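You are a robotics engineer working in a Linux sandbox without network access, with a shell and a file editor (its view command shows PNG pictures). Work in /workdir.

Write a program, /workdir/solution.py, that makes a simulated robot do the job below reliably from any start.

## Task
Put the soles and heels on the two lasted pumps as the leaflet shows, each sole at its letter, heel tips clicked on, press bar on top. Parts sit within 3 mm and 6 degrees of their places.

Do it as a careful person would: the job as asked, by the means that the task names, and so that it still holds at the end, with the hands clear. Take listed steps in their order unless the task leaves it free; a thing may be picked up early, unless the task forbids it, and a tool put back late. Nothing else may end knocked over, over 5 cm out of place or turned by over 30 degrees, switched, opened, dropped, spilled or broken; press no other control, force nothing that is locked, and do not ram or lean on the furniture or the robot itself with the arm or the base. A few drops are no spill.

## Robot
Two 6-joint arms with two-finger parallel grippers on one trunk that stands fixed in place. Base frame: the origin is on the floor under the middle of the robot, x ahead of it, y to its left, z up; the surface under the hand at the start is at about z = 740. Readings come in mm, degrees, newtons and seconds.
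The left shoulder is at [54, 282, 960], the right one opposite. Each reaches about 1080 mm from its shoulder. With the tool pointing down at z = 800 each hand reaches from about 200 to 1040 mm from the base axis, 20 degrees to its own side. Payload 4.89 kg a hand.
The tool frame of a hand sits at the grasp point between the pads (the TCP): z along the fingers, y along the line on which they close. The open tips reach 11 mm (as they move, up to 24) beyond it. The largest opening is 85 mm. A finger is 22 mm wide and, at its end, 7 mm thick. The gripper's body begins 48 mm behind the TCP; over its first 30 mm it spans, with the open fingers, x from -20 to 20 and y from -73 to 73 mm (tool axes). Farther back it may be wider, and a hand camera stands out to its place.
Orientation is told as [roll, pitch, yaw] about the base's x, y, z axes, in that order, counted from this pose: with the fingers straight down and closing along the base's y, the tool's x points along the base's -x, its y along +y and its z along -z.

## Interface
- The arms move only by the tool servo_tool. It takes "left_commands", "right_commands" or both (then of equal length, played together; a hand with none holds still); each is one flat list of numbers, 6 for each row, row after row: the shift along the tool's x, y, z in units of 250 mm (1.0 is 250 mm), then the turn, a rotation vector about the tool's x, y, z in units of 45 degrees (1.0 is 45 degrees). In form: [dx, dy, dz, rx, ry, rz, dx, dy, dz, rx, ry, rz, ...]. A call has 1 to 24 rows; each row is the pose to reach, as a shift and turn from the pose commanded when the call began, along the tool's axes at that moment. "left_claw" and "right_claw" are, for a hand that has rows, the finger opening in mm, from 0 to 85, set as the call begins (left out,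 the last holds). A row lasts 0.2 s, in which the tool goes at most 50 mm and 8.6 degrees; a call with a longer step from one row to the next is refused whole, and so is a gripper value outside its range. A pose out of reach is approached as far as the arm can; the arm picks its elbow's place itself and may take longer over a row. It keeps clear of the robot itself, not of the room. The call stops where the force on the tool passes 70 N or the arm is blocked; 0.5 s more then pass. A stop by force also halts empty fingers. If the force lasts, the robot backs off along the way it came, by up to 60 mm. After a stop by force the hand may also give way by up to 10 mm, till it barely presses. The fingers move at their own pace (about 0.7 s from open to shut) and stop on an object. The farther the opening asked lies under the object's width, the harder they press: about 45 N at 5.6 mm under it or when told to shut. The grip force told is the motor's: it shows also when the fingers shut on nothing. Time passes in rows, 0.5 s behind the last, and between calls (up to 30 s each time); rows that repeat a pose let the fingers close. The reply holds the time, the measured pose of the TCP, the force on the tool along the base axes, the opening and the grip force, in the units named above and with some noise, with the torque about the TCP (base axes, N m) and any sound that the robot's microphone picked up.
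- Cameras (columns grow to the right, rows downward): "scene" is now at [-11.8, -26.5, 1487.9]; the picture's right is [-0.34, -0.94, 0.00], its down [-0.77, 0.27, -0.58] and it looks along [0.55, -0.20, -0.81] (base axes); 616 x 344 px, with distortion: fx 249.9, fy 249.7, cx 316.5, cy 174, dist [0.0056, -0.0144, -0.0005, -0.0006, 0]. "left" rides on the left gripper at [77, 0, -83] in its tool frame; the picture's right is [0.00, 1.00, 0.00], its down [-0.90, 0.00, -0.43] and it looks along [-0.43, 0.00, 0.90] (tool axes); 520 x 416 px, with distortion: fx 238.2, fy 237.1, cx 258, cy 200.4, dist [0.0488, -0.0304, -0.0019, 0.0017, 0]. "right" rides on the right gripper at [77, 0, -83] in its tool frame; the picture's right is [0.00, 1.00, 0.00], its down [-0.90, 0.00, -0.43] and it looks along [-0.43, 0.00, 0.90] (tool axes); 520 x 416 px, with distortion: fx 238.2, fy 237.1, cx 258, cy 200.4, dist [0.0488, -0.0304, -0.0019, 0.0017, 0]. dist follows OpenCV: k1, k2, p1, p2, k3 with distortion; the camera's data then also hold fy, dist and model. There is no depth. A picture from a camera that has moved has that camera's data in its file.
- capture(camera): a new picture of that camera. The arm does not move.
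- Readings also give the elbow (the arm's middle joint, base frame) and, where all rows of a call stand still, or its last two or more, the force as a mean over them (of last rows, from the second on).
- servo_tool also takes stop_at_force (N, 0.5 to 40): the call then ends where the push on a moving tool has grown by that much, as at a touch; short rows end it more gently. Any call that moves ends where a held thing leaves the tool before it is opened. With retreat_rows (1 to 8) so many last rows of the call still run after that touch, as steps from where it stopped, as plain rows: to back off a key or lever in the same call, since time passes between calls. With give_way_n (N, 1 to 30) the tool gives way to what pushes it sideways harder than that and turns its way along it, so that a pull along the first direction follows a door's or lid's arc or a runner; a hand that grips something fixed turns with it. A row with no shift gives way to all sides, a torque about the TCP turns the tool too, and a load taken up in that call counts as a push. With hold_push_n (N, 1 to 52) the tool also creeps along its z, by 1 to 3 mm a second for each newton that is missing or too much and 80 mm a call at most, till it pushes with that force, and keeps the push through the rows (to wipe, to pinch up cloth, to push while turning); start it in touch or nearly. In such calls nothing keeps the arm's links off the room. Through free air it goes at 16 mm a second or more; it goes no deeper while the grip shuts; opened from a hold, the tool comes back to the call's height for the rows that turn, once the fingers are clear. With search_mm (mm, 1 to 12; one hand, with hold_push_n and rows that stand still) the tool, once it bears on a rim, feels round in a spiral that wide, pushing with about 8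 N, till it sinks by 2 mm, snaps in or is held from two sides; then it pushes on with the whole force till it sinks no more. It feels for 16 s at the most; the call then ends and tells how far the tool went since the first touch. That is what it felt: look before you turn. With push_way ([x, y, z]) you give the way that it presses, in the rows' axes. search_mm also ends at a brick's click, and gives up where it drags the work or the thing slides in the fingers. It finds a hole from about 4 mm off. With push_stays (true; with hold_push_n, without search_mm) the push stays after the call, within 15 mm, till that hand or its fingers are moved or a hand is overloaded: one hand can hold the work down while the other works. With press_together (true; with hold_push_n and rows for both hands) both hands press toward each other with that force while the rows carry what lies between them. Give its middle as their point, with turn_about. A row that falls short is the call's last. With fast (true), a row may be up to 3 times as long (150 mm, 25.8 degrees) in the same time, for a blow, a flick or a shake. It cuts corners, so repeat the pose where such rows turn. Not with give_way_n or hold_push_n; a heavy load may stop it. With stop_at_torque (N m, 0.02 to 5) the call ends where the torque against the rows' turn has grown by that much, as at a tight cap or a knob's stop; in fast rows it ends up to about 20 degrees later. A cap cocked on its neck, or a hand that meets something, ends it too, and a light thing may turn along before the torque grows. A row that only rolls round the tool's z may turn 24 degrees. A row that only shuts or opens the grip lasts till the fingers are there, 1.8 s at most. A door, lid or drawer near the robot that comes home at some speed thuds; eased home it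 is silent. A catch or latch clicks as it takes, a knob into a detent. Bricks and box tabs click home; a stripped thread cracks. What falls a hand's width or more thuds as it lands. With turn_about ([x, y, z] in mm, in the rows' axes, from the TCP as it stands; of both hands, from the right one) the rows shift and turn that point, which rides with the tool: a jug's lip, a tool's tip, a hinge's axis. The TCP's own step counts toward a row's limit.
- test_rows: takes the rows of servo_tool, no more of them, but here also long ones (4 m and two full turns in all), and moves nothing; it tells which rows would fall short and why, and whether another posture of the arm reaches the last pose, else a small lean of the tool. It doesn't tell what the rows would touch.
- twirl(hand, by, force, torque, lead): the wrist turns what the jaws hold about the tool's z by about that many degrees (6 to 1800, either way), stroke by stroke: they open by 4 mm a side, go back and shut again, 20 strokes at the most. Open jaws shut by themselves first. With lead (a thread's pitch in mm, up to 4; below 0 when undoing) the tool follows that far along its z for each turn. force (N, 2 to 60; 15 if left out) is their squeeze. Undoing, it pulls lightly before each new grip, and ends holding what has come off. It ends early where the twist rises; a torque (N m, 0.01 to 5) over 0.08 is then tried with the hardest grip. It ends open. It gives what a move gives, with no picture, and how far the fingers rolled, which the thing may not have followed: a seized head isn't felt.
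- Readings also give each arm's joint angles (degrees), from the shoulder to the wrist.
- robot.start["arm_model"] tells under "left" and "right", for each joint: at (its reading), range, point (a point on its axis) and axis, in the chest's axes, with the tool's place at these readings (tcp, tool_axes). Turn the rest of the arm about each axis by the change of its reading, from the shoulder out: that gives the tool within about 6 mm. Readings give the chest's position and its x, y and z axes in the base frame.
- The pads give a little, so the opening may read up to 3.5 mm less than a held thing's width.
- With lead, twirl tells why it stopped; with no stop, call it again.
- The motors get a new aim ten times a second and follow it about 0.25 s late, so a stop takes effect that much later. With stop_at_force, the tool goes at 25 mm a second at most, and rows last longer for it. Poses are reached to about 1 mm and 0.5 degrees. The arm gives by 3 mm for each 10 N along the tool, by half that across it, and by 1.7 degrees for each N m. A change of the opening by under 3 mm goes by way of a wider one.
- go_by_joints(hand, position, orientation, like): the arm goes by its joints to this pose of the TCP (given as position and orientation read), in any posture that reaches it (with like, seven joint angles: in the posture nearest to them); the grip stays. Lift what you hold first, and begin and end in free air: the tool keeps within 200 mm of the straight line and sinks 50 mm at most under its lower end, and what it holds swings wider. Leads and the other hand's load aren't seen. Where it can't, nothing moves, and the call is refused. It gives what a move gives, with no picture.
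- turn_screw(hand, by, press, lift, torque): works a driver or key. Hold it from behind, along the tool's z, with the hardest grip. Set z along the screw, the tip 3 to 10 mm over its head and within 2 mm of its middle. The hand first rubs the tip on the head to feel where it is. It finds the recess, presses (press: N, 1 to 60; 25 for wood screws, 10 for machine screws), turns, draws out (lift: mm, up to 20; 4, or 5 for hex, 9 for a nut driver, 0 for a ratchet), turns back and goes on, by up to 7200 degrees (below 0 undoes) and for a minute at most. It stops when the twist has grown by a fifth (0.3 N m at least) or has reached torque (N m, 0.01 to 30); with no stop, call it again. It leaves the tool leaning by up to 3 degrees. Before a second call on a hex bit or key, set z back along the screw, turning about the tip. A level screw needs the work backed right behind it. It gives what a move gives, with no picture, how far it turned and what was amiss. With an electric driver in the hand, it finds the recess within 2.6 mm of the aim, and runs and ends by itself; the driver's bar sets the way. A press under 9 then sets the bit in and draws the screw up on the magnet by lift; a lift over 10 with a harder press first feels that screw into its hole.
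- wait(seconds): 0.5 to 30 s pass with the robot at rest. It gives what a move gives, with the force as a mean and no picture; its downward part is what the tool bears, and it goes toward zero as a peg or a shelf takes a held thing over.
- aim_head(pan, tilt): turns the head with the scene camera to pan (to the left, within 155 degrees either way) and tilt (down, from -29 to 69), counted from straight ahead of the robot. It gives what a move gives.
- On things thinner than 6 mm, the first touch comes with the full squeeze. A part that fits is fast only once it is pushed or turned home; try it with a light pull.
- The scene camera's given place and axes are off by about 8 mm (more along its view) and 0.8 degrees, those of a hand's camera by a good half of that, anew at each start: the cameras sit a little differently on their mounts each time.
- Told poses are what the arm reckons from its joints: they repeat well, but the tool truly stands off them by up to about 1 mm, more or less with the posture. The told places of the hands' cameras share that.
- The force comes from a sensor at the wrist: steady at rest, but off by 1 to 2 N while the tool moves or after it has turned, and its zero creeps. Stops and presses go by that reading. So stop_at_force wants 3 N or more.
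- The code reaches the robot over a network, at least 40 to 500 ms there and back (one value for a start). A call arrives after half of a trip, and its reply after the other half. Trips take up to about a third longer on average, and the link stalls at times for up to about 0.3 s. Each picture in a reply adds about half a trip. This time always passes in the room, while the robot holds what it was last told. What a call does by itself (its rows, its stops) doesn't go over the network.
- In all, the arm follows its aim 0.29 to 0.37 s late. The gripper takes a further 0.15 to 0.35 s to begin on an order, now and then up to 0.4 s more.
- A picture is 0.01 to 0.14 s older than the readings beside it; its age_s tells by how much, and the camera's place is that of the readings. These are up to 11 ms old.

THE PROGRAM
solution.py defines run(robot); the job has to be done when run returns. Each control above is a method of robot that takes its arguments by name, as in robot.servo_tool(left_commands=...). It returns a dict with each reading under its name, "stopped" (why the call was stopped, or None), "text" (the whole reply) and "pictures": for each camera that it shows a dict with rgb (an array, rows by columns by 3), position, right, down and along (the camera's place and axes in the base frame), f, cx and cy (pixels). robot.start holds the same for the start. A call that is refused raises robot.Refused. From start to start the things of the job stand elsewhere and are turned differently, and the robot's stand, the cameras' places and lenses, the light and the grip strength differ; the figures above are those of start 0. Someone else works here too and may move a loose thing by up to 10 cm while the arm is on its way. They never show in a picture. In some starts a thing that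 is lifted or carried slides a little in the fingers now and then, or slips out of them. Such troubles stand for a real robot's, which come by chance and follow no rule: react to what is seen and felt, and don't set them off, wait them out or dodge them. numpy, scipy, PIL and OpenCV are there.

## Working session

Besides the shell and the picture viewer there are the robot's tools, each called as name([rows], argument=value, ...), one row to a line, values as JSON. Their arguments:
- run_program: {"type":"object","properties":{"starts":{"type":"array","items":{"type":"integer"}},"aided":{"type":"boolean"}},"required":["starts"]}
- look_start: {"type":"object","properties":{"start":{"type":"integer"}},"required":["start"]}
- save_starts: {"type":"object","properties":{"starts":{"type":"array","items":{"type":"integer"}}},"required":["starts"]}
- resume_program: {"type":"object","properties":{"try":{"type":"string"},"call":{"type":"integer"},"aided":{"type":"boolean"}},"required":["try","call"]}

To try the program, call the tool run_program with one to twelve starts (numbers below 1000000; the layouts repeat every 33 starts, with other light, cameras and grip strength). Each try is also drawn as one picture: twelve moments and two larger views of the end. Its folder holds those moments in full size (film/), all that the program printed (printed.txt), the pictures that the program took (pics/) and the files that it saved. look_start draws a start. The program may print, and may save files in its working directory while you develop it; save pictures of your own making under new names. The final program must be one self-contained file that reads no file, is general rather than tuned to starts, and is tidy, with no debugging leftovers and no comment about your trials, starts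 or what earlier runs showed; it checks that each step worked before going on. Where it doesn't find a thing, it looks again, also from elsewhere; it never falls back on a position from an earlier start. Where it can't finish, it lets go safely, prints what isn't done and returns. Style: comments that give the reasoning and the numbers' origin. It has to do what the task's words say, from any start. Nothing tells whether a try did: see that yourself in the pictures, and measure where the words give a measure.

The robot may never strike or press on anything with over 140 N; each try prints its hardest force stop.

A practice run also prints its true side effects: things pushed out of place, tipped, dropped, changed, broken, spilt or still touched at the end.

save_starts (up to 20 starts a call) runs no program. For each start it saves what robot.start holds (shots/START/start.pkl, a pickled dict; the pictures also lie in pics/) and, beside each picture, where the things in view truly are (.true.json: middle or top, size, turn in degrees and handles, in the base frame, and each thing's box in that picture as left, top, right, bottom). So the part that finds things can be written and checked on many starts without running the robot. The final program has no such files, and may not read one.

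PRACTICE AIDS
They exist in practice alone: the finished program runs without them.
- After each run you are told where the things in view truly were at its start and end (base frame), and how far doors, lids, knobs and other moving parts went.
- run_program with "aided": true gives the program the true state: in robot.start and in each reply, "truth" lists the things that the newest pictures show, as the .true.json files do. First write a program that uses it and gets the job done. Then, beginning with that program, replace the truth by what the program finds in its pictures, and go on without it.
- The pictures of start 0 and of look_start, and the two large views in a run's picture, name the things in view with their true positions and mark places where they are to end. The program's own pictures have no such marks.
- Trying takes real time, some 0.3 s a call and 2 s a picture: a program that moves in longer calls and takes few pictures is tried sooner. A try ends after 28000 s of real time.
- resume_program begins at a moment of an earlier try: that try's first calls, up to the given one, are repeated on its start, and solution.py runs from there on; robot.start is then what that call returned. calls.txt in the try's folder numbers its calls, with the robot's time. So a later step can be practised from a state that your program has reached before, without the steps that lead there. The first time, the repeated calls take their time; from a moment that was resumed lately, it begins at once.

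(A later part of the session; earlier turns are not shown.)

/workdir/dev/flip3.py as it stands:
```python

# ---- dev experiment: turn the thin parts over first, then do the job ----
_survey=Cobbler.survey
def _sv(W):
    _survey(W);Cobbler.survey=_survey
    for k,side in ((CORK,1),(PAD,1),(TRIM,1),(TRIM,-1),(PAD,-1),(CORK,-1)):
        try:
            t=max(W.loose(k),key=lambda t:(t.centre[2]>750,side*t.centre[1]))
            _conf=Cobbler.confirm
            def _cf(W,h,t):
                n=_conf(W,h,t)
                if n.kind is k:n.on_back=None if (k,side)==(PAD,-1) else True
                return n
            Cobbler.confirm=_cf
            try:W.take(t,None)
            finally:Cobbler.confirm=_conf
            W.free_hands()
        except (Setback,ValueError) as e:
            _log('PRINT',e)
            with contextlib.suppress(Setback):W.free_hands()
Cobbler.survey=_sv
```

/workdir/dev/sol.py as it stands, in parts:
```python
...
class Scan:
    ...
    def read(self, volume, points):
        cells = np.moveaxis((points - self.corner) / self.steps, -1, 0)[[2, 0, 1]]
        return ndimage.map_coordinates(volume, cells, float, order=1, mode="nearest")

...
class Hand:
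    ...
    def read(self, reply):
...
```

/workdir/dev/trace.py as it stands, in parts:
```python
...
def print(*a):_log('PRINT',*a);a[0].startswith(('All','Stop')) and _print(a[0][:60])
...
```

run_program(starts=[324,325,326,327,328,329,330,331], aided=true)

```text
start 324: the program ran to its end; ended at 2357 s after 1099 calls; force stops 0; side effects: none; picture: runs/031_start324/film.png
truly, at the start (base frame, mm): steel shank middle [587.0, 94.0, 758.0], turned -83.0 degrees; cork filler middle [698.0, 56.0, 755.0], turned -90.0 degrees; left outsole middle [648.0, -21.0, 774.0], turned -90.0 degrees; grip pad middle [776.0, 56.0, 756.0], turned -90.0 degrees; heel block middle [323.0, 20.0, 748.0], turned 29.0 degrees; heel trim middle [605.0, 133.0, 756.0], turned -90.0 degrees; heel lift middle [609.0, 242.0, 746.0], turned 27.0 degrees; steel shank middle [464.0, -424.0, 752.0], turned -13.0 degrees; cork filler middle [693.0, -509.0, 755.0], turned -90.0 degrees; right outsole middle [642.0, -432.0, 774.0], turned -90.0 degrees; grip pad middle [771.0, -509.0, 756.0], turned -90.0 degrees; heel block middle [751.0, -666.0, 748.0], turned -177.0 degrees; heel trim middle [601.0, -587.0, 756.0], turned -90.0 degrees; heel lift middle [578.0, -506.0, 752.0], turned -86.0 degrees; press bar middle [383.0, -228.0, 758.0], turned -129.0 degrees; heel tip middle [774.0, 134.0, 758.0], turned -90.0 degrees
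truly, at the end (base frame, mm): left outsole middle [682.0, -157.0, 855.0], turned -90.0 degrees; grip pad middle [750.0, -157.0, 876.0], turned -89.0 degrees; heel block middle [586.0, -164.0, 846.0], turned -90.0 degrees; heel trim middle [587.0, -164.0, 856.0], turned -90.0 degrees; heel lift middle [587.0, -163.0, 864.0], turned -90.0 degrees; right outsole middle [682.0, -283.0, 855.0], turned -90.0 degrees; grip pad middle [750.0, -282.0, 876.0], turned -90.0 degrees; heel block middle [586.0, -275.0, 846.0], turned -90.0 degrees; heel trim middle [587.0, -275.0, 856.0], turned -90.0 degrees; heel lift middle [587.0, -276.0, 864.0], turned -90.0 degrees; press bar middle [750.0, -220.0, 897.0], turned 90.0 degrees; heel tip middle [587.0, -164.0, 874.0], turned -89.0 degrees; heel tip middle [587.0, -276.0, 874.0], turned -91.0 degrees; black polish tin middle [513.0, 385.0, 751.0], turned -90.0 degrees
All parts are on.

start 325: the program ran to its end; ended at 1760 s after 889 calls; force stops 0; side effects: none; picture: runs/031_start325/film.png
truly, at the start (base frame, mm): steel shank middle [402.0, -92.0, 752.0], turned -170.0 degrees; cork filler middle [693.0, 119.0, 755.0], turned -90.0 degrees; left outsole middle [440.0, 95.0, 758.0], turned 115.0 degrees; grip pad middle [771.0, 119.0, 756.0], turned -90.0 degrees; heel block middle [607.0, 283.0, 748.0], turned -125.0 degrees; heel trim middle [601.0, 197.0, 756.0], turned -90.0 degrees; heel lift middle [426.0, 279.0, 746.0], turned 113.0 degrees; steel shank middle [397.0, -305.0, 752.0], turned -46.0 degrees; cork filler middle [715.0, -452.0, 755.0], turned -82.0 degrees; right outsole middle [653.0, -383.0, 774.0], turned -82.0 degrees; grip pad middle [792.0, -441.0, 756.0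], turned -82.0 degrees; heel block middle [413.0, -566.0, 748.0], turned -53.0 degrees; heel trim middle [634.0, -543.0, 756.0], turned -82.0 degrees; heel lift middle [349.0, -469.0, 746.0], turned -63.0 degrees; press bar middle [477.0, -160.0, 758.0], turned -90.0 degrees; heel tip middle [769.0, 197.0, 758.0], turned -90.0 degrees
truly, at the end (base frame, mm): left outsole middle [682.0, -106.0, 855.0], turned -90.0 degrees; grip pad middle [751.0, -106.0, 876.0], turned -90.0 degrees; heel block middle [587.0, -113.0, 846.0], turned -90.0 degrees; heel trim middle [586.0, -113.0, 856.0], turned -90.0 degrees; heel lift middle [587.0, -113.0, 864.0], turned -90.0 degrees; right outsole middle [682.0, -233.0, 855.0], turned -90.0 degrees; grip pad middle [751.0, -232.0, 876.0], turned -90.0 degrees; heel block middle [587.0, -226.0, 846.0], turned -90.0 degrees; heel trim middle [587.0, -226.0, 856.0], turned -90.0 degrees; heel lift middle [587.0, -226.0, 864.0], turned -90.0 degrees; press bar middle [751.0, -169.0, 897.0], turned -90.0 degrees; heel tip middle [587.0, -114.0, 874.0], turned -90.0 degrees; heel tip middle [587.0, -226.0, 874.0], turned -90.0 degrees; black polish tin middle [513.0, 435.0, 751.0], turned -90.0 degrees
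All parts are on.

start 326: the program ran to its end; ended at 2227 s after 971 calls; force stops 0; side effects: none; picture: runs/031_start326/film.png
truly, at the start (base frame, mm): steel shank middle [407.0, -58.0, 752.0], turned 146.0 degrees; cork filler middle [735.0, 108.0, 755.0], turned -94.0 degrees; left outsole middle [678.0, 35.0, 774.0], turned -94.0 degrees; grip pad middle [813.0, 102.0, 756.0], turned -94.0 degrees; heel block middle [598.0, 292.0, 748.0], turned -167.0 degrees; heel trim middle [648.0, 192.0, 756.0], turned -94.0 degrees; heel lift middle [422.0, 77.0, 746.0], turned -8.0 degrees; steel shank middle [391.0, -264.0, 752.0], turned 133.0 degrees; cork filler middle [721.0, -444.0, 755.0], turned -90.0 degrees; right outsole middle [575.0, -385.0, 755.0], turned -97.0 degrees; grip pad middle [799.0, -444.0, 756.0], turned -90.0 degrees; heel block middle [727.0, -621.0, 748.0], turned 83.0 degrees; heel trim middle [628.0, -521.0, 756.0], turned -90.0 degrees; heel lift middle [601.0, -606.0, 746.0], turned -90.0 degrees; press bar middle [481.0, -170.0, 758.0], turned -90.0 degrees; heel tip middle [816.0, 180.0, 758.0], turned -94.0 degrees
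truly, at the end (base frame, mm): steel shank middle [637.0, -113.0, 850.0], turned -90.0 degrees; cork filler middle [751.0, -107.0, 869.0], turned -90.0 degrees; left outsole middle [420.0, -500.0, 748.0], turned -170.0 degrees; grip pad middle [395.0, 258.0, 742.0], turned -77.0 degrees; heel block middle [598.0, 292.0, 748.0], turned -167.0 degrees; heel trim middle [322.0, 67.0, 742.0], turned -168.0 degrees; heel lift middle [422.0, 77.0, 746.0], turned -8.0 degrees; steel shank middle [637.0, -226.0, 850.0], turned -90.0 degrees; cork filler middle [625.0, -304.0, 757.0], turned 0.0 degrees; right outsole middle [380.0, -279.0, 748.0], turned 49.0 degrees; grip pad middle [360.0, -180.0, 742.0], turned 90.0 degrees; heel block middle [727.0, -621.0, 748.0], turned 83.0 degrees; heel trim middle [630.0, -523.0, 756.0], turned -80.0 degrees; heel lift middle [601.0, -606.0, 746.0], turned -90.0 degrees; press bar middle [481.0, -170.0, 758.0], turned -90.0 degrees; heel tip middle [816.0, 180.0, 758.0], turned -94.0 degrees
Stopped: no success with the cork filler on pump R. Not done

start 327: the program ran to its end; ended at 2130 s after 1087 calls; force stops 0; side effects: none; picture: runs/031_start327/film.png
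truly, at the start (base frame, mm): steel shank middle [442.0, 92.0, 752.0], turned 33.0 degrees; cork filler middle [693.0, 119.0, 755.0], turned -90.0 degrees; left outsole middle [642.0, 42.0, 774.0], turned -90.0 degrees; grip pad middle [771.0, 119.0, 756.0], turned -90.0 degrees; heel block middle [467.0, 211.0, 752.0], turned -121.0 degrees; heel trim middle [601.0, 197.0, 756.0], turned -90.0 degrees; heel lift middle [869.0, 191.0, 746.0], turned 45.0 degrees; steel shank middle [447.0, -593.0, 752.0], turned 58.0 degrees; cork filler middle [693.0, -459.0, 755.0], turned -90.0 degrees; right outsole middle [616.0, -389.0, 755.0], turned -8.0 degrees; grip pad middle [771.0, -459.0, 756.0], turned -90.0 degrees; heel block middle [415.0, -284.0, 748.0], turned -2.0 degrees; heel trim middle [601.0, -537.0, 756.0], turned -90.0 degrees; heel lift middle [880.0, -498.0, 746.0], turned 61.0 degrees; press bar middle [485.0, -157.0, 758.0], turned -87.0 degrees; heel tip middle [769.0, 197.0, 758.0], turned -90.0 degrees
truly, at the end (base frame, mm): left outsole middle [682.0, -107.0, 855.0], turned -90.0 degrees; grip pad middle [750.0, -107.0, 876.0], turned -90.0 degrees; heel block middle [586.0, -114.0, 846.0], turned -90.0 degrees; heel trim middle [586.0, -113.0, 856.0], turned -90.0 degrees; heel lift middle [587.0, -114.0, 864.0], turned -90.0 degrees; right outsole middle [682.0, -232.0, 855.0], turned -90.0 degrees; grip pad middle [749.0, -232.0, 876.0], turned -90.0 degrees; heel block middle [586.0, -226.0, 846.0], turned -90.0 degrees; heel trim middle [587.0, -226.0, 856.0], turned -90.0 degrees; heel lift middle [587.0, -226.0, 864.0], turned -90.0 degrees; press bar middle [751.0, -169.0, 897.0], turned 90.0 degrees; heel tip middle [587.0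, -114.0, 874.0], turned -91.0 degrees; heel tip middle [587.0, -226.0, 874.0], turned -90.0 degrees; black polish tin middle [513.0, 435.0, 751.0], turned -90.0 degrees
All parts are on.

start 328: the program ran to its end; ended at 1143 s after 548 calls; force stops 0; side effects: none; picture: runs/031_start328/film.png
truly, at the start (base frame, mm): steel shank middle [447.0, 34.0, 753.0], turned -62.0 degrees; cork filler middle [693.0, -31.0, 755.0], turned -90.0 degrees; left outsole middle [642.0, -108.0, 774.0], turned -90.0 degrees; grip pad middle [771.0, -31.0, 756.0], turned -90.0 degrees; heel block middle [765.0, 169.0, 748.0], turned 75.0 degrees; heel trim middle [601.0, 47.0, 756.0], turned -90.0 degrees; heel lift middle [681.0, 84.0, 752.0], turned 98.0 degrees; steel shank middle [674.0, -622.0, 759.0], turned -6.0 degrees; cork filler middle [810.0, -630.0, 755.0], turned -86.0 degrees; right outsole middle [507.0, -296.0, 753.0], turned 4.0 degrees; grip pad middle [888.0, -625.0, 756.0], turned -86.0 degrees; heel block middle [490.0, -681.0, 748.0], turned 62.0 degrees; heel trim middle [723.0, -714.0, 756.0], turned -86.0 degrees; heel lift middle [745.0, -522.0, 752.0], turned -62.0 degrees; press bar middle [383.0, -301.0, 758.0], turned -75.0 degrees; heel tip middle [769.0, 47.0, 758.0], turned -90.0 degrees
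truly, at the end (base frame, mm): steel shank middle [637.0, -265.0, 850.0], turned -91.0 degrees; cork filler middle [637.0, -325.0, 751.0], turned 115.0 degrees; left outsole middle [642.0, -108.0, 774.0], turned -90.0 degrees; grip pad middle [349.0, 90.0, 742.0], turned -110.0 degrees; heel block middle [765.0, 169.0, 748.0], turned 75.0 degrees; heel trim middle [501.0, -151.0, 748.0], turned -167.0 degrees; heel lift middle [681.0, 84.0, 752.0], turned 98.0 degrees; steel shank middle [637.0, -376.0, 850.0], turned -90.0 degrees; cork filler middle [750.0, -257.0, 869.0], turned -90.0 degrees; right outsole middle [499.0, -300.0, 753.0], turned 5.0 degrees; grip pad middle [500.0, -520.0, 742.0], turned 30.0 degrees; heel block middle [490.0, -681.0, 748.0], turned 62.0 degrees; heel trim middle [723.0, -716.0, 756.0], turned -77.0 degrees; heel lift middle [745.0, -522.0, 752.0], turned -62.0 degrees; press bar middle [383.0, -301.0, 758.0], turned -75.0 degrees; heel tip middle [769.0, 47.0, 758.0], turned -90.0 degrees
Stopped: no success with the cork filler on pump R. Not done

start 329: the program ran to its end; ended at 2643 s after 1279 calls; force stops 0; side effects: none; picture: runs/031_start329/film.png
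truly, at the start (base frame, mm): steel shank middle [763.0, -74.0, 747.0], turned -90.0 degrees; cork filler middle [686.0, 69.0, 755.0], turned -89.0 degrees; left outsole middle [565.0, -117.0, 757.0], turned -31.0 degrees; grip pad middle [764.0, 71.0, 756.0], turned -89.0 degrees; heel block middle [402.0, 46.0, 748.0], turned 133.0 degrees; heel trim middle [592.0, 145.0, 756.0], turned -89.0 degrees; heel lift middle [908.0, 213.0, 746.0], turned 66.0 degrees; steel shank middle [720.0, -582.0, 758.0], turned -9.0 degrees; cork filler middle [717.0, -536.0, 751.0], turned 103.0 degrees; right outsole middle [664.0, -422.0, 774.0], turned -90.0 degrees; grip pad middle [794.0, -498.0, 756.0], turned -90.0 degrees; heel block middle [498.0, -412.0, 753.0], turned -179.0 degrees; heel trim middle [624.0, -578.0, 756.0], turned -90.0 degrees; heel lift middle [876.0, -637.0, 746.0], turned 166.0 degrees; press bar middle [377.0, -278.0, 758.0], turned -77.0 degrees; heel tip middle [760.0, 148.0, 758.0], turned -89.0 degrees
truly, at the end (base frame, mm): left outsole middle [682.0, -157.0, 855.0], turned -90.0 degrees; grip pad middle [749.0, -159.0, 876.0], turned -90.0 degrees; heel block middle [586.0, -164.0, 846.0], turned -89.0 degrees; heel trim middle [587.0, -164.0, 856.0], turned -90.0 degrees; heel lift middle [587.0, -163.0, 864.0], turned -90.0 degrees; right outsole middle [682.0, -283.0, 855.0], turned -90.0 degrees; grip pad middle [750.0, -283.0, 876.0], turned -91.0 degrees; heel block middle [586.0, -275.0, 846.0], turned -90.0 degrees; heel trim middle [587.0, -276.0, 856.0], turned -90.0 degrees; heel lift middle [587.0, -275.0, 864.0], turned -90.0 degrees; press bar middle [751.0, -221.0, 897.0], turned 90.0 degrees; heel tip middle [587.0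, -164.0, 874.0], turned -90.0 degrees; heel tip middle [587.0, -276.0, 874.0], turned -90.0 degrees; black polish tin middle [513.0, 385.0, 751.0], turned -90.0 degrees
All parts are on.

start 330: the program ran to its end; ended at 2164 s after 1156 calls; force stops 0; side effects: none; picture: runs/031_start330/film.png
truly, at the start (base frame, mm): steel shank middle [412.0, 136.0, 752.0], turned -176.0 degrees; cork filler middle [736.0, 159.0, 755.0], turned -84.0 degrees; left outsole middle [693.0, 77.0, 774.0], turned -84.0 degrees; grip pad middle [814.0, 166.0, 756.0], turned -84.0 degrees; heel block middle [518.0, 256.0, 754.0], turned 43.0 degrees; heel trim middle [636.0, 227.0, 756.0], turned -84.0 degrees; heel lift middle [725.0, 270.0, 752.0], turned 88.0 degrees; steel shank middle [593.0, -567.0, 764.0], turned 85.0 degrees; cork filler middle [645.0, -471.0, 755.0], turned -93.0 degrees; right outsole middle [484.0, -419.0, 754.0], turned -98.0 degrees; grip pad middle [723.0, -475.0, 756.0], turned -93.0 degrees; heel block middle [418.0, -555.0, 752.0], turned 23.0 degrees; heel trim middle [550.0, -545.0, 756.0], turned -93.0 degrees; heel lift middle [827.0, -503.0, 746.0], turned -75.0 degrees; press bar middle [455.0, -169.0, 758.0], turned -89.0 degrees; heel tip middle [804.0, 244.0, 758.0], turned -84.0 degrees
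truly, at the end (base frame, mm): left outsole middle [682.0, -107.0, 855.0], turned -90.0 degrees; grip pad middle [750.0, -108.0, 876.0], turned -89.0 degrees; heel block middle [587.0, -113.0, 846.0], turned -90.0 degrees; heel trim middle [586.0, -114.0, 856.0], turned -90.0 degrees; heel lift middle [586.0, -114.0, 864.0], turned -90.0 degrees; right outsole middle [682.0, -233.0, 855.0], turned -90.0 degrees; grip pad middle [750.0, -233.0, 876.0], turned -91.0 degrees; heel block middle [586.0, -226.0, 846.0], turned -90.0 degrees; heel trim middle [587.0, -226.0, 856.0], turned -90.0 degrees; heel lift middle [587.0, -226.0, 864.0], turned -90.0 degrees; press bar middle [751.0, -170.0, 897.0], turned 90.0 degrees; heel tip middle [587.0, -114.0, 874.0], turned -91.0 degrees; heel tip middle [587.0, -226.0, 874.0], turned -90.0 degrees; black polish tin middle [513.0, 435.0, 751.0], turned -90.0 degrees; parts board middle [596.0, -465.0, 765.0], turned -93.0 degrees
All parts are on.

start 331: the program ran to its end; ended at 2355 s after 1184 calls; force stops 0; side effects: none; picture: runs/031_start331/film.png
truly, at the start (base frame, mm): steel shank middle [511.0, 149.0, 758.0], turned 178.0 degrees; cork filler middle [688.0, 64.0, 755.0], turned -90.0 degrees; left outsole middle [638.0, -13.0, 774.0], turned -90.0 degrees; grip pad middle [766.0, 65.0, 756.0], turned -90.0 degrees; heel block middle [337.0, 21.0, 748.0], turned -96.0 degrees; heel trim middle [595.0, 141.0, 756.0], turned -90.0 degrees; heel lift middle [560.0, 227.0, 746.0], turned -180.0 degrees; steel shank middle [462.0, -511.0, 752.0], turned 169.0 degrees; cork filler middle [694.0, -545.0, 755.0], turned -92.0 degrees; right outsole middle [661.0, -405.0, 752.0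], turned -83.0 degrees; grip pad middle [772.0, -548.0, 756.0], turned -92.0 degrees; heel block middle [525.0, -645.0, 754.0], turned 74.0 degrees; heel trim middle [599.0, -620.0, 756.0], turned -92.0 degrees; heel lift middle [875.0, -593.0, 746.0], turned 164.0 degrees; press bar middle [404.0, -105.0, 758.0], turned 90.0 degrees; heel tip middle [763.0, 143.0, 758.0], turned -90.0 degrees
truly, at the end (base frame, mm): left outsole middle [682.0, -158.0, 855.0], turned -90.0 degrees; grip pad middle [751.0, -159.0, 876.0], turned -90.0 degrees; heel block middle [586.0, -164.0, 846.0], turned -90.0 degrees; heel trim middle [586.0, -164.0, 856.0], turned -90.0 degrees; heel lift middle [587.0, -164.0, 864.0], turned -90.0 degrees; right outsole middle [682.0, -283.0, 855.0], turned -90.0 degrees; grip pad middle [751.0, -283.0, 876.0], turned -90.0 degrees; heel block middle [587.0, -277.0, 846.0], turned -90.0 degrees; heel trim middle [586.0, -276.0, 856.0], turned -90.0 degrees; heel lift middle [587.0, -276.0, 864.0], turned -90.0 degrees; press bar middle [751.0, -220.0, 897.0], turned -90.0 degrees; heel tip middle [587.0, -164.0, 874.0], turned -90.0 degrees; heel tip middle [587.0, -276.0, 874.0], turned -90.0 degrees; black polish tin middle [513.0, 385.0, 751.0], turned -90.0 degrees
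All parts are on.
```

```bash
cd /workdir; for d in runs/031*; do echo == $d; grep -E "FACE|VERDICT None" $d/log.txt | sed 's/cork filler/cork/; s/right/r/; s/true([^)]*)//' | cut -c1-90; done
```

```text
== runs/031_start324
256  FACE cork now 0.97 ref 0.95 direct 0.11 r H122 y-180 t180
290  FACE cork now 0.97 ref 0.95 direct 0.12 r H122 y180 t180
317  FACE cork now 0.98 ref 0.95 direct 0.11 r H123 y179 t180
348  FACE cork now 0.95 ref 0.95 direct 0.12 r H124 y-180 t180
385  FACE cork now 0.97 ref 0.95 direct 0.98 r H122 y0 t0
428  FACE cork now 0.97 ref 0.95 direct 0.95 r H137 y-4 t29
591  FACE grip pad now 0.59 ref 0.73 direct 0.02 r H124 y-180 t180
622  FACE grip pad now 0.53 ref 0.73 direct -0.01 r H124 y180 t180
660  FACE grip pad now 0.83 ref 0.73 direct 0.86 r H123 y0 t0
713  FACE grip pad now 0.06 ref 0.73 direct -0.02 r H124 y-0 t0
846  FACE oversize 1.46 r H124 y180 t180
881  FACE oversize -0.47 r H124 y-0 t0
== runs/031_start325
259  FACE cork now 0.98 ref 0.94 direct 0.11 r H116 y180 t180
290  FACE cork now 0.93 ref 0.94 direct 0.11 r H116 y180 t180
324  FACE cork now 0.98 ref 0.94 direct 0.98 left H120 y0 t0
483  FACE grip pad now 0.93 ref 0.43 direct 0.76 r H117 y0 t0
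536  FACE grip pad now 0.08 ref 0.43 direct 0.11 r H118 y0 t0
643  FACE oversize 1.80 r H117 y180 t180
675  FACE oversize -0.31 r H116 y-0 t0
== runs/031_start326
251  FACE cork now 0.99 ref 0.95 direct 0.10 r H132 y180 t180
283  FACE cork now 0.99 ref 0.95 direct 0.99 r H132 y1 t0
373  FACE cork now 0.99 ref 0.95 direct 0.98 r H132 y-0 t5
== runs/031_start327
280  FACE cork now 0.96 ref 0.95 direct 0.10 r H115 y-180 t180
314  FACE cork now 0.96 ref 0.95 direct 0.10 r H115 y180 t180
351  FACE cork now 0.97 ref 0.95 direct 0.10 r H113 y-180 t180
382  FACE cork now 0.99 ref 0.95 direct 0.09 r H117 y180 t180
420  FACE cork now 0.99 ref 0.95 direct 0.09 r H115 y-180 t180
446  FACE cork now 0.95 ref 0.95 direct 0.10 r H115 y-180 t180
644  FACE grip pad now 0.74 ref 0.75 direct 0.00 r H115 y180 t180
675  FACE grip pad now 0.90 ref 0.75 direct 0.86 r H117 y-0 t0
726  FACE grip pad now 0.04 ref 0.75 direct 0.02 r H115 y0 t0
834  FACE oversize 2.62 r H115 y180 t180
873  FACE oversize -0.12 r H116 y-0 t0
== runs/031_start328
280  FACE cork now 0.96 ref 0.97 direct 0.98 r H123 y0 t0
331  FACE cork now 0.97 ref 0.97 direct 0.10 r H139 y-180 t180
362  FACE cork now 0.98 ref 0.97 direct 0.09 r H124 y180 t180
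409  FACE cork now 0.97 ref 0.97 direct 0.11 r H124 y180 t180
446  FACE cork now 0.99 ref 0.97 direct 0.10 r H123 y-180 t180
477  FACE cork now 0.97 ref 0.97 direct 0.10 r H124 y180 t180
509  FACE cork now 0.97 ref 0.97 direct 0.98 r H124 y0 t0
== runs/031_start329
326  FACE cork now 0.97 ref 0.90 direct 0.10 r H112 y-180 t180
354  FACE cork now 0.96 ref 0.90 direct 0.10 r H112 y-180 t180
385  FACE cork now 0.98 ref 0.90 direct 0.10 r H111 y180 t180
416  FACE cork now 0.95 ref 0.90 direct 0.10 r H111 y180 t180
447  FACE cork now 0.97 ref 0.90 direct 0.11 r H113 y-180 t180
478  FACE cork now 0.97 ref 0.90 direct 0.11 r H111 y180 t180
614  FACE cork now 0.99 ref 0.90 direct 0.09 r H111 y-180 t180
645  FACE cork now 0.99 ref 0.90 direct 0.96 r H112 y-0 t0
753  FACE grip pad now 0.60 ref 0.43 direct 0.01 r H113 y-180 t180
784  FACE grip pad now 0.69 ref 0.43 direct -0.00 r H112 y180 t180
822  FACE grip pad now 0.80 ref 0.43 direct 0.73 r H113 y-0 t0
873  FACE grip pad now 0.13 ref 0.43 direct 0.06 r H113 y-0 t0
1037  FACE oversize 1.47 r H110 y-180 t180
1069  FACE oversize -0.16 r H111 y0 t0
== runs/031_start330
276  FACE cork now 0.97 ref 0.97 direct 0.10 r H113 y-179 t180
307  FACE cork now 0.97 ref 0.97 direct 0.10 r H113 y-180 t180
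332  FACE cork now 0.97 ref 0.97 direct 0.10 r H113 y-180 t180
364  FACE cork now 0.98 ref 0.97 direct 0.11 r H114 y-180 t180
389  FACE cork now 0.98 ref 0.97 direct 0.10 r H114 y-180 t180
421  FACE cork now 0.98 ref 0.97 direct 0.10 r H113 y-180 t180
598  FACE grip pad now 0.82 ref 0.63 direct 0.00 r H114 y-180 t180
634  FACE grip pad now 0.81 ref 0.63 direct -0.00 r H115 y180 t180
670  FACE grip pad now 0.95 ref 0.63 direct 0.81 r H114 y0 t0
776  FACE grip pad now 0.19 ref 0.63 direct 0.06 r H115 y0 t0
885  FACE oversize 0.86 r H115 y-180 t180
918  FACE oversize 0.04 r H129 y-0 t0
== runs/031_start331
247  FACE cork now 0.97 ref 0.92 direct 0.09 r H112 y-180 t180
279  FACE cork now 0.98 ref 0.92 direct 0.09 r H114 y-180 t180
306  FACE cork now 0.98 ref 0.92 direct 0.09 r H113 y-180 t180
336  FACE cork now 0.99 ref 0.92 direct 0.11 r H114 y-180 t180
366  FACE cork now 0.98 ref 0.92 direct 0.09 r H112 y180 t180
401  FACE cork now 0.98 ref 0.92 direct 0.09 r H113 y-180 t180
564  FACE grip pad now 0.76 ref 0.54 direct -0.00 r H112 y-180 t180
596  FACE grip pad now 0.80 ref 0.54 direct -0.01 r H112 y-179 t180
627  FACE grip pad now 0.94 ref 0.54 direct 0.82 r H112 y0 t0
882  FACE oversize 1.64 r H113 y180 t180
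919  FACE oversize 0.11 r H113 y0 t0
961  FACE oversize 1.42 r H128 y180 t180
995  FACE oversize -0.05 r H114 y0 t0
```

```bash
cd /workdir; for d in runs/031*; do echo == $d; grep -E "PRINT" $d/log.txt | grep -v "Nothing shows" | cut -c1-130; done
```

```text
== runs/031_start324
131 PRINT the fingers did not close on the heel trim as they should
157 PRINT the cork filler seems to have been moved
259 PRINT cork filler on pump L: the cork filler seems to have been moved
272 PRINT cork filler on pump L: the cork filler is not where it was seen
298 PRINT cork filler on pump L: the fingers did not close on the cork filler as they should
394 PRINT cork filler on pump L: the right hand did not get there: stopped in row 24 (right hand): the held thing left the tool; t
536 PRINT right outsole on pump R: the right outsole slipped out
757 PRINT heel block on pump L: the heel block slipped out
1095 PRINT All parts are on.
== runs/031_start325
133 PRINT the fingers did not close on the heel trim as they should
160 PRINT the cork filler seems to have been moved
334 PRINT cork filler on pump L: the fingers did not close on the cork filler as they should
886 PRINT All parts are on.
== runs/031_start326
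124 PRINT the fingers did not close on the heel trim as they should
151 PRINT the cork filler seems to have been moved
291 PRINT cork filler on pump L: the fingers did not close on the cork filler as they should
340 PRINT cork filler on pump R: the right hand did not get there: stopped in row 9 (right hand): the held thing left the tool; th
381 PRINT cork filler on pump R: the fingers did not close on the cork filler as they should
394 PRINT cork filler on pump R: the right hand did not get there: stopped in row 10 (right hand): the held thing left the tool; t
496 PRINT cork filler on pump R: no cork filler is to be seen
536 PRINT cork filler on pump R: no cork filler is to be seen
575 PRINT cork filler on pump R: no cork filler is to be seen
613 PRINT cork filler on pump R: no cork filler is to be seen
672 PRINT cork filler on pump R: the cork filler is not where it was seen
713 PRINT cork filler on pump R: no cork filler is to be seen
752 PRINT cork filler on pump R: no cork filler is to be seen
810 PRINT cork filler on pump R: the cork filler is not where it was seen
850 PRINT cork filler on pump R: no cork filler is to be seen
889 PRINT cork filler on pump R: no cork filler is to be seen
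928 PRINT cork filler on pump R: no cork filler is to be seen
969 PRINT cork filler on pump R: no cork filler is to be seen
969 PRINT Stopped: no success with the cork filler on pump R. Not done: cork filler on pump R, left outsole on pump L, right outso
== runs/031_start327
137 PRINT the fingers did not close on the heel trim as they should
163 PRINT the cork filler seems to have been moved
295 PRINT cork filler on pump L: the fingers did not close on the cork filler as they should
426 PRINT cork filler on pump L: the fingers can't get at the cork filler
470 PRINT cork filler on pump L: it may lie the wrong way up, but turning it hasn't helped
514 PRINT cork filler on pump R: the fingers did not close on the cork filler as they should
592 PRINT right outsole on pump R: the fingers did not close on the right outsole as they should
1084 PRINT All parts are on.
== runs/031_start328
71 PRINT the left hand did not get there: stopped in row 19 (left hand): the held thing left the tool; the commanded pose is now t
116 PRINT the right hand did not get there: stopped in row 21 (right hand): the held thing left the tool; the commanded pose is no
144 PRINT the fingers did not close on the heel trim as they should
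378 PRINT cork filler on pump R: the fingers did not close on the cork filler as they should
391 PRINT cork filler on pump R: the cork filler is not where it was seen
517 PRINT cork filler on pump R: the fingers did not close on the cork filler as they should
531 PRINT cork filler on pump R: the right hand did not get there: stopped in row 13 (right hand): the held thing left the tool; t
546 PRINT cork filler on pump R: the right hand can't get a view
546 PRINT cork filler on pump R: the right hand can't get a view
546 PRINT cork filler on pump R: the right hand can't get a view
546 PRINT cork filler on pump R: the right hand can't get a view
546 PRINT cork filler on pump R: the right hand can't get a view
546 PRINT cork filler on pump R: the right hand can't get a view
546 PRINT cork filler on pump R: the right hand can't get a view
546 PRINT cork filler on pump R: the right hand can't get a view
546 PRINT Stopped: no success with the cork filler on pump R. Not done: cork filler on pump R, left outsole on pump L, right outso
== runs/031_start329
136 PRINT the fingers did not close on the heel trim as they should
334 PRINT cork filler on pump L: the fingers did not close on the cork filler as they should
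495 PRINT cork filler on pump L: it may lie the wrong way up, but turning it hasn't helped
503 PRINT cork filler on pump L: the fingers did not close on the cork filler as they should
1276 PRINT All parts are on.
== runs/031_start330
106 PRINT the heel trim is not where it was seen
158 PRINT the cork filler seems to have been moved
313 PRINT cork filler on pump L: the fingers met something over the cork filler
344 PRINT cork filler on pump L: the fingers met something over the cork filler
370 PRINT cork filler on pump L: the fingers met something over the cork filler
401 PRINT cork filler on pump L: the fingers met something over the cork filler
426 PRINT cork filler on pump L: the cork filler couldn't be gripped where it lay, and has been pushed out
431 PRINT cork filler on pump L: it may lie the wrong way up, but turning it hasn't helped
544 PRINT right outsole on pump R: the right outsole has slid too far in the fingers
614 PRINT grip pad on pump L: the fingers did not close on the grip pad as they should
1153 PRINT All parts are on.
== runs/031_start331
139 PRINT the right hand did not get there: it fell short
147 PRINT the cork filler seems to have been moved
287 PRINT cork filler on pump L: the fingers did not close on the cork filler as they should
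314 PRINT cork filler on pump L: the fingers did not close on the cork filler as they should
345 PRINT cork filler on pump L: the fingers did not close on the cork filler as they should
408 PRINT cork filler on pump L: the fingers met something over the cork filler
413 PRINT cork filler on pump L: it may lie the wrong way up, but turning it hasn't helped
1180 PRINT All parts are on.
```

```bash
cd /workdir; cat > dev/h1.py <<'EOF'
import glob,re,sys
for f in sorted(sum((glob.glob(f'runs/{r}*/log.txt') for r in sys.argv[2:]),[])):
    L=open(f).read().split('\n');last=''
    for i,l in enumerate(L):
        if ' close ' in l[:14]:last=l
        if ' pick ' in l[:12] and sys.argv[1] in last:
            z=float(re.search(r'\((\S+) (\S+) (\S+)\)h',last)[3])
            if z>752:continue
            m=re.search(r'pick (\S) c\S+ tip\(\S+ \S+ (\S+)\) z\((\S+) (\S+) (\S+)\).* w(\S+)',l);tr=re.search(r'true\(\S+ \S+ (\S+)\)',last);out=[]
            for k in L[i+1:i+14]:
                if ' close ' in k[:14] or 'sight' in k:out.append('OK' if 'sight' in k else '-> '+k.split()[-1]);break
                if 'PRINT' in k:out.append('FAIL '+k[-34:][:20] if 'left the tool' not in k else 'DROP');break
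                if 'spot' in k:out.append('spot');continue
                if 'play' in k and 'spot' not in out and('claw' in k or 'STOP' in k) and len(out)<2:
                    g=re.search(r'off\(\S+ \S+ (\S+)\) F\(\S+ \S+ (\S+)\) w (\S+)',k);out.append(('STOP' if 'STOP' in k else 'cl')+f' dz{g[1]} F{g[2]} w{g[3]}')
            print(f[5:8],f[14:17],l.split()[0],m[1],'z%.0f'%z,'err',tr and tr[1],'tip',m[2],'cos',m[5],m[6],'|',*out)
EOF
python dev/h1.py cork 031
```

```text
031 324 256 r z741 err 0.2 tip 0.6 cos -1.00 46/62 | cl dz-0.1 F0.3 w61.9 FAIL rk filler seems to h
031 324 290 r z741 err 0.1 tip 0.6 cos -1.00 46/62 | cl dz0.0 F0.3 w61.9 cl dz2.6 F5.8 w36.4 FAIL  on the cork filler 
031 324 317 r z742 err -0.8 tip -0.3 cos -1.00 46/62 | cl dz0.1 F0.8 w61.9 cl dz0.5 F1.6 w46.1 spot -> t180
031 324 354 l z741 err -0.1 tip 10.1 cos -0.50 40/56 | cl dz0.0 F-4.3 w56.5 cl dz0.2 F-0.3 w40.7 spot -> t0
031 324 385 r z741 err 0.2 tip 0.6 cos -1.00 46/62 | cl dz0.0 F2.6 w61.9 cl dz0.4 F1.2 w46.1 DROP
031 325 259 r z742 err -0.8 tip -0.3 cos -1.00 46/62 | cl dz0.0 F-2.1 w62.4 cl dz1.3 F2.4 w46.1 spot -> t180
031 325 290 r z741 err -0.4 tip 10.1 cos -0.50 40/56 | cl dz0.0 F0.5 w56.0 cl dz0.2 F0.4 w40.3 spot -> t0
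031 325 324 r z742 err -1.2 tip 0.6 cos -1.00 46/62 | cl dz0.2 F-1.7 w62.1 cl dz1.6 F3.1 w36.0 FAIL  on the cork filler 
031 325 339 r z741 err -0.4 tip -0.3 cos -1.00 46/62 | cl dz-0.1 F-0.7 w62.1 cl dz0.8 F2.5 w46.1 OK
031 326 251 r z741 err -0.2 tip 10.1 cos -0.50 40/56 | cl dz-0.2 F-6.8 w56.4 cl dz-0.1 F0.3 w40.5 spot -> t0
031 326 283 r z741 err -0.2 tip 0.6 cos -1.00 46/62 | cl dz-0.1 F-6.0 w61.9 cl dz2.3 F6.0 w36.0 FAIL  on the cork filler 
031 326 296 r z741 err -0.5 tip -0.3 cos -1.00 46/62 | cl dz-0.3 F0.2 w61.9 cl dz0.6 F1.6 w45.9 OK
031 327 286 r z740 err 0.6 tip 2.5 cos -0.98 47/63 | cl dz0.1 F0.6 w63.1 cl dz3.6 F7.8 w35.1 FAIL  on the cork filler 
031 327 319 r z740 err 0.7 tip 2.5 cos -0.98 46/62 | cl dz0.1 F0.0 w62.4 cl dz-0.1 F1.2 w46.1 spot -> t180
031 327 351 r z741 err 0.4 tip 0.6 cos -1.00 46/62 | cl dz0.0 F0.3 w62.4 cl dz0.6 F1.1 w46.1 spot -> t180
031 327 387 r z741 err 0.4 tip 0.6 cos -1.00 46/62 | cl dz0.0 F0.6 w62.4 cl dz0.2 F0.9 w46.1 spot -> t180
031 327 451 r z740 err 0.7 tip 0.6 cos -1.00 50/66 | cl dz0.2 F-0.1 w66.4 cl dz0.5 F1.1 w50.8 spot -> t180
031 327 470 r z741 err -0.3 tip -0.3 cos -1.00 46/62 | cl dz0.0 F0.0 w62.0 cl dz0.1 F0.3 w46.1 OK
031 328 280 r z741 err 0.3 tip 0.6 cos -1.00 46/62 | cl dz0.0 F0.7 w62.1 cl dz0.1 F0.1 w46.1 OK
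031 328 331 r z741 err -0.4 tip 1.6 cos -0.98 46/62 | cl dz-0.1 F0.3 w62.4 cl dz0.0 F-0.1 w46.1 spot -> t180
031 328 368 r z740 err 0.6 tip 0.6 cos -1.00 46/62 | cl dz0.1 F-1.5 w62.4 cl dz1.2 F2.7 w36.5 FAIL  on the cork filler 
031 328 414 r z741 err 0.4 tip 0.6 cos -1.00 46/62 | cl dz0.0 F-1.2 w62.4 cl dz0.5 F1.0 w46.1 spot -> t180
031 328 446 r z740 err 0.8 tip 0.6 cos -1.00 50/66 | cl dz0.0 F0.7 w65.3 cl dz0.3 F0.9 w50.9 spot -> t180
031 328 477 r z741 err -0.5 tip 10.1 cos -0.50 40/56 | cl dz0.1 F-0.2 w56.3 cl dz0.1 F0.0 w40.3 spot -> t0
031 328 509 r z741 err -0.1 tip 0.6 cos -1.00 46/62 | cl dz0.0 F-0.1 w62.1 cl dz2.8 F7.0 w36.5 FAIL  on the cork filler 
031 328 522 r z740 err 0.5 tip 4.4 cos -0.94 46/62 | cl dz-0.2 F1.0 w62.1 cl dz0.3 F0.4 w46.1 DROP
031 329 159 r z752 err -0.9 tip -3.8 cos -0.99 46/62 | cl dz-0.1 F-0.7 w61.9 cl dz0.5 F1.4 w46.1 spot -> t90
031 329 326 r z741 err 0.1 tip 0.6 cos -1.00 47/63 | cl dz-0.1 F-0.3 w62.9 cl dz3.0 F5.8 w37.2 FAIL  on the cork filler 
031 329 354 r z741 err -0.3 tip -0.3 cos -1.00 46/62 | cl dz0.0 F1.5 w61.9 cl dz0.1 F0.2 w46.1 spot -> t180
031 329 385 r z741 err -0.1 tip 1.6 cos -0.98 46/62 | cl dz0.1 F-0.2 w61.9 cl dz0.0 F0.0 w46.1 spot -> t180
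031 329 416 r z741 err -0.1 tip 1.6 cos -0.98 46/62 | cl dz0.0 F0.9 w62.4 cl dz0.2 F0.4 w46.1 spot -> t180
031 329 447 r z742 err -0.6 tip -0.3 cos -1.00 46/62 | cl dz0.1 F0.5 w61.9 cl dz0.1 F-0.4 w46.1 spot -> t180
031 329 478 r z742 err -0.5 tip -0.3 cos -1.00 46/62 | cl dz-0.1 F0.2 w61.9 cl dz0.5 F2.2 w46.1 spot -> t180
031 329 495 r z741 err 0.3 tip 0.6 cos -1.00 46/62 | cl dz0.2 F0.7 w61.9 cl dz2.6 F6.4 w36.5 FAIL  on the cork filler 
031 329 508 r z741 err -0.4 tip -0.3 cos -1.00 46/62 | cl dz-0.1 F-0.3 w61.9 cl dz0.3 F0.3 w46.1 OK
031 329 614 r z741 err 0.1 tip 10.1 cos -0.50 40/56 | cl dz-0.1 F0.5 w55.9 cl dz0.0 F0.2 w40.8 spot -> t0
031 329 645 r z741 err -0.3 tip -0.3 cos -1.00 46/62 | cl dz-0.1 F0.9 w62.4 cl dz0.2 F0.7 w46.1 OK
031 330 276 r z741 err 0.3 tip 0.6 cos -1.00 46/62 | cl dz0.0 F-0.7 w62.3 cl dz0.1 F1.0 w45.8 spot -> t180
031 330 307 r z741 err -0.2 tip 10.1 cos -0.50 40/56 | cl dz0.1 F-0.3 w56.3 STOP dz37.6 F-0.5 w56.3 FAIL met something over t
031 330 338 l z742 err -0.5 tip 10.1 cos -0.50 40/56 | cl dz0.0 F2.6 w56.3 STOP dz38.7 F-0.2 w56.3 FAIL met something over t
031 330 364 r z742 err -0.6 tip 10.1 cos -0.50 40/56 | cl dz0.1 F0.1 w56.3 STOP dz37.4 F-0.2 w56.3 FAIL met something over t
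031 330 395 l z742 err -0.7 tip 10.1 cos -0.50 40/56 | cl dz0.0 F-0.7 w56.3 STOP dz36.7 F0.0 w56.3 FAIL met something over t
031 330 431 r z742 err -0.7 tip -0.3 cos -1.00 46/62 | cl dz0.0 F-0.4 w61.9 cl dz0.1 F0.8 w45.8 OK
031 331 247 r z741 err 0.2 tip 0.6 cos -1.00 46/62 | cl dz-0.1 F-5.0 w62.2 cl dz0.3 F1.0 w45.9 spot -> t180
031 331 279 r z742 err -0.6 tip -0.3 cos -1.00 46/62 | cl dz0.0 F1.4 w62.5 cl dz2.5 F7.1 w36.3 FAIL  on the cork filler 
031 331 306 r z741 err 0.1 tip 0.6 cos -1.00 46/62 | cl dz0.0 F1.5 w62.5 cl dz2.5 F7.1 w36.6 FAIL  on the cork filler 
031 331 336 l z741 err 0.1 tip 0.6 cos -1.00 46/62 | cl dz-0.3 F-0.8 w62.5 cl dz2.4 F6.1 w36.6 FAIL  on the cork filler 
031 331 366 l z741 err -0.1 tip 0.6 cos -1.00 46/62 | cl dz-0.1 F0.1 w62.5 cl dz-1.0 F-0.3 w45.9 spot -> t180
031 331 401 r z742 err -0.8 tip 9.2 cos -0.50 40/56 | cl dz0.0 F-3.3 w56.2 FAIL met something over t
031 331 420 l z741 err 0.1 tip 2.5 cos -0.98 46/62 | cl dz0.2 F-0.4 w62.2 cl dz0.2 F-0.5 w45.9 OK
```

```bash
cd /workdir; python dev/h1.py "grip pad" 031 | cut -c1-120;  python dev/h1.py "trim" 031 | cut -c1-120; python dev/h1.py cork 020 021 022 023 025 026| cut -c1-130
```

```text
031 324 591 r z742 err 0.5 tip 0.6 cos -1.00 46/62 | cl dz0.1 F0.0 w62.3 cl dz0.0 F0.2 w46.1 spot -> t180
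031 324 628 l z741 err 0.7 tip 9.9 cos -0.64 40/56 | cl dz0.0 F-0.5 w56.2 cl dz0.2 F0.8 w40.3 spot -> t0
031 324 660 r z741 err 0.8 tip 1.5 cos -1.00 46/62 | cl dz0.0 F2.8 w61.9 cl dz0.0 F0.1 w46.1 OK
031 324 713 r z742 err 0.0 tip 0.6 cos -1.00 46/62 | cl dz-0.1 F-1.8 w61.9 cl dz0.2 F0.4 w46.1 OK
031 325 483 r z742 err -0.5 tip 0.6 cos -1.00 46/62 | cl dz0.0 F-2.6 w62.4 cl dz0.4 F1.6 w46.1 OK
031 325 536 r z743 err -0.9 tip 0.6 cos -1.00 46/62 | cl dz-0.1 F0.9 w62.4 cl dz0.2 F-0.3 w46.1 OK
031 327 644 r z742 err -0.1 tip 9.0 cos -0.64 46/62 | cl dz0.0 F-0.1 w62.0 cl dz0.1 F0.8 w46.1 spot -> t0
031 327 675 r z743 err -0.9 tip 0.6 cos -1.00 46/62 | cl dz0.0 F-2.1 w62.0 cl dz0.1 F0.3 w46.1 OK
031 327 726 r z742 err 0.3 tip 0.6 cos -1.00 46/62 | cl dz0.0 F-0.9 w62.4 cl dz0.1 F0.2 w46.1 OK
031 329 753 r z742 err -0.4 tip 0.6 cos -1.00 46/62 | cl dz0.1 F0.5 w62.4 cl dz0.3 F0.1 w46.1 spot -> t180
031 329 790 r z742 err 0.1 tip 9.0 cos -0.64 46/62 | cl dz0.1 F-0.5 w61.9 cl dz0.0 F-0.1 w46.1 spot -> t0
031 329 822 r z742 err -0.0 tip 0.6 cos -1.00 46/62 | cl dz0.1 F-3.0 w61.9 cl dz0.2 F0.1 w46.1 OK
031 329 873 r z742 err 0.2 tip 0.6 cos -1.00 46/62 | cl dz-0.1 F-0.4 w61.9 cl dz0.3 F0.6 w46.1 OK
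031 330 604 r z742 err -0.2 tip 11.0 cos -0.64 41/57 | cl dz0.0 F-0.3 w57.0 cl dz1.8 F5.2 w31.5 FAIL ose on the grip pad
031 330 639 l z742 err -0.3 tip 10.1 cos -0.50 46/62 | cl dz0.0 F-3.3 w62.3 cl dz-0.1 F-0.4 w45.8 spot -> t0
031 330 670 r z741 err 0.7 tip 2.5 cos -0.98 46/62 | cl dz0.0 F-0.3 w61.9 cl dz0.5 F-0.4 w45.8 OK
031 330 776 r z742 err -0.1 tip 0.6 cos -1.00 46/62 | cl dz0.0 F-1.3 w62.3 cl dz-0.1 F-0.5 w45.8 OK
031 331 564 r z741 err 0.8 tip 2.5 cos -0.98 46/62 | cl dz0.0 F2.4 w62.5 cl dz0.1 F0.4 w45.9 spot -> t180
031 331 596 r z742 err 0.2 tip 10.1 cos -0.64 46/62 | cl dz-0.1 F3.1 w62.2 cl dz-0.1 F0.2 w45.9 spot -> t0
031 331 627 r z741 err 0.8 tip 1.5 cos -1.00 46/62 | cl dz0.1 F3.0 w62.5 cl dz-0.5 F-0.6 w45.9 OK
031 324 846 r z742 err -0.4 tip 10.2 cos -0.50 50/66 | cl dz0.1 F1.3 w66.2 cl dz0.1 F0.7 w50.0 spot -> t0
031 324 881 l z742 err 0.5 tip 0.7 cos -1.00 46/62 | cl dz0.0 F-1.0 w61.9 cl dz-0.1 F-0.1 w45.7 OK
031 325 643 r z743 err -0.8 tip 9.1 cos -0.50 46/62 | cl dz0.1 F-1.1 w62.1 cl dz0.1 F0.0 w46.1 spot -> t0
031 325 675 r z742 err -0.3 tip -0.4 cos -1.00 46/62 | cl dz-0.1 F-3.2 w62.4 cl dz0.2 F0.0 w45.6 OK
031 327 840 l z741 err 0.6 tip 10.2 cos -0.50 46/62 | cl dz0.1 F-1.2 w62.4 cl dz0.1 F0.7 w46.1 spot -> t0
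031 327 873 r z742 err -0.4 tip -0.4 cos -1.00 46/62 | cl dz0.2 F0.8 w62.0 cl dz-0.1 F-0.5 w45.6 OK
031 329 1037 r z743 err -0.9 tip 9.1 cos -0.50 46/62 | cl dz0.0 F-0.3 w61.9 cl dz0.1 F0.5 w46.1 spot -> t0
031 329 1069 r z742 err -0.2 tip -0.4 cos -1.00 46/62 | cl dz0.2 F1.9 w62.4 cl dz0.4 F1.7 w45.6 OK
031 330 885 r z743 err -0.8 tip 9.1 cos -0.50 46/62 | cl dz0.0 F-0.5 w62.3 cl dz-0.1 F-0.5 w45.8 spot -> t0
031 330 918 r z742 err 0.5 tip 0.7 cos -1.00 46/62 | cl dz0.0 F-1.3 w61.9 cl dz0.0 F0.3 w45.1 OK
031 331 888 l z743 err -0.5 tip 9.1 cos -0.50 50/66 | cl dz0.1 F0.2 w66.2 cl dz0.1 F-0.1 w50.0 spot -> t0
031 331 919 r z742 err 0.0 tip -0.4 cos -1.00 46/62 | cl dz0.0 F2.4 w62.2 cl dz0.5 F2.2 w45.1 OK
031 331 961 r z743 err -0.5 tip 9.1 cos -0.50 50/66 | cl dz0.0 F1.8 w66.2 cl dz0.1 F1.0 w50.0 spot -> t0
031 331 995 r z742 err -0.2 tip -0.4 cos -1.00 46/62 | cl dz0.0 F-5.9 w62.2 cl dz-0.1 F0.4 w45.5 OK
022 137 194 r z741 err -0.0 tip 0.6 cos -1.00 46/62 | cl dz0.0 F1.4 w62.4 cl dz2.8 F8.7 w36.8 FAIL  on the cork filler 
022 137 207 r z741 err -0.1 tip 0.6 cos -1.00 46/62 | cl dz0.0 F1.6 w62.4 cl dz0.0 F0.2 w46.1 OK
023 197 113 r z751 err None tip -2.7 cos -0.99 46/62 | cl dz0.2 F-1.9 w62.4 cl dz1.1 F1.7 w46.1 spot -> t21
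023 197 207 r z741 err None tip 1.6 cos -0.98 46/62 | cl dz-0.1 F-3.2 w62.4 cl dz0.4 F0.7 w46.1 OK
025 230 124 r z751 err None tip -2.7 cos -0.99 46/62 | cl dz-0.1 F3.7 w62.0 cl dz0.3 F1.0 w46.0 spot -> t21
025 230 218 r z741 err None tip 1.6 cos -0.98 46/62 | cl dz0.0 F3.2 w62.4 cl dz0.2 F0.6 w46.0 OK
026 222 414 r z741 err None tip -0.3 cos -1.00 46/62 | cl dz0.1 F-1.0 w62.0 cl dz0.2 F-0.3 w46.0 OK
```

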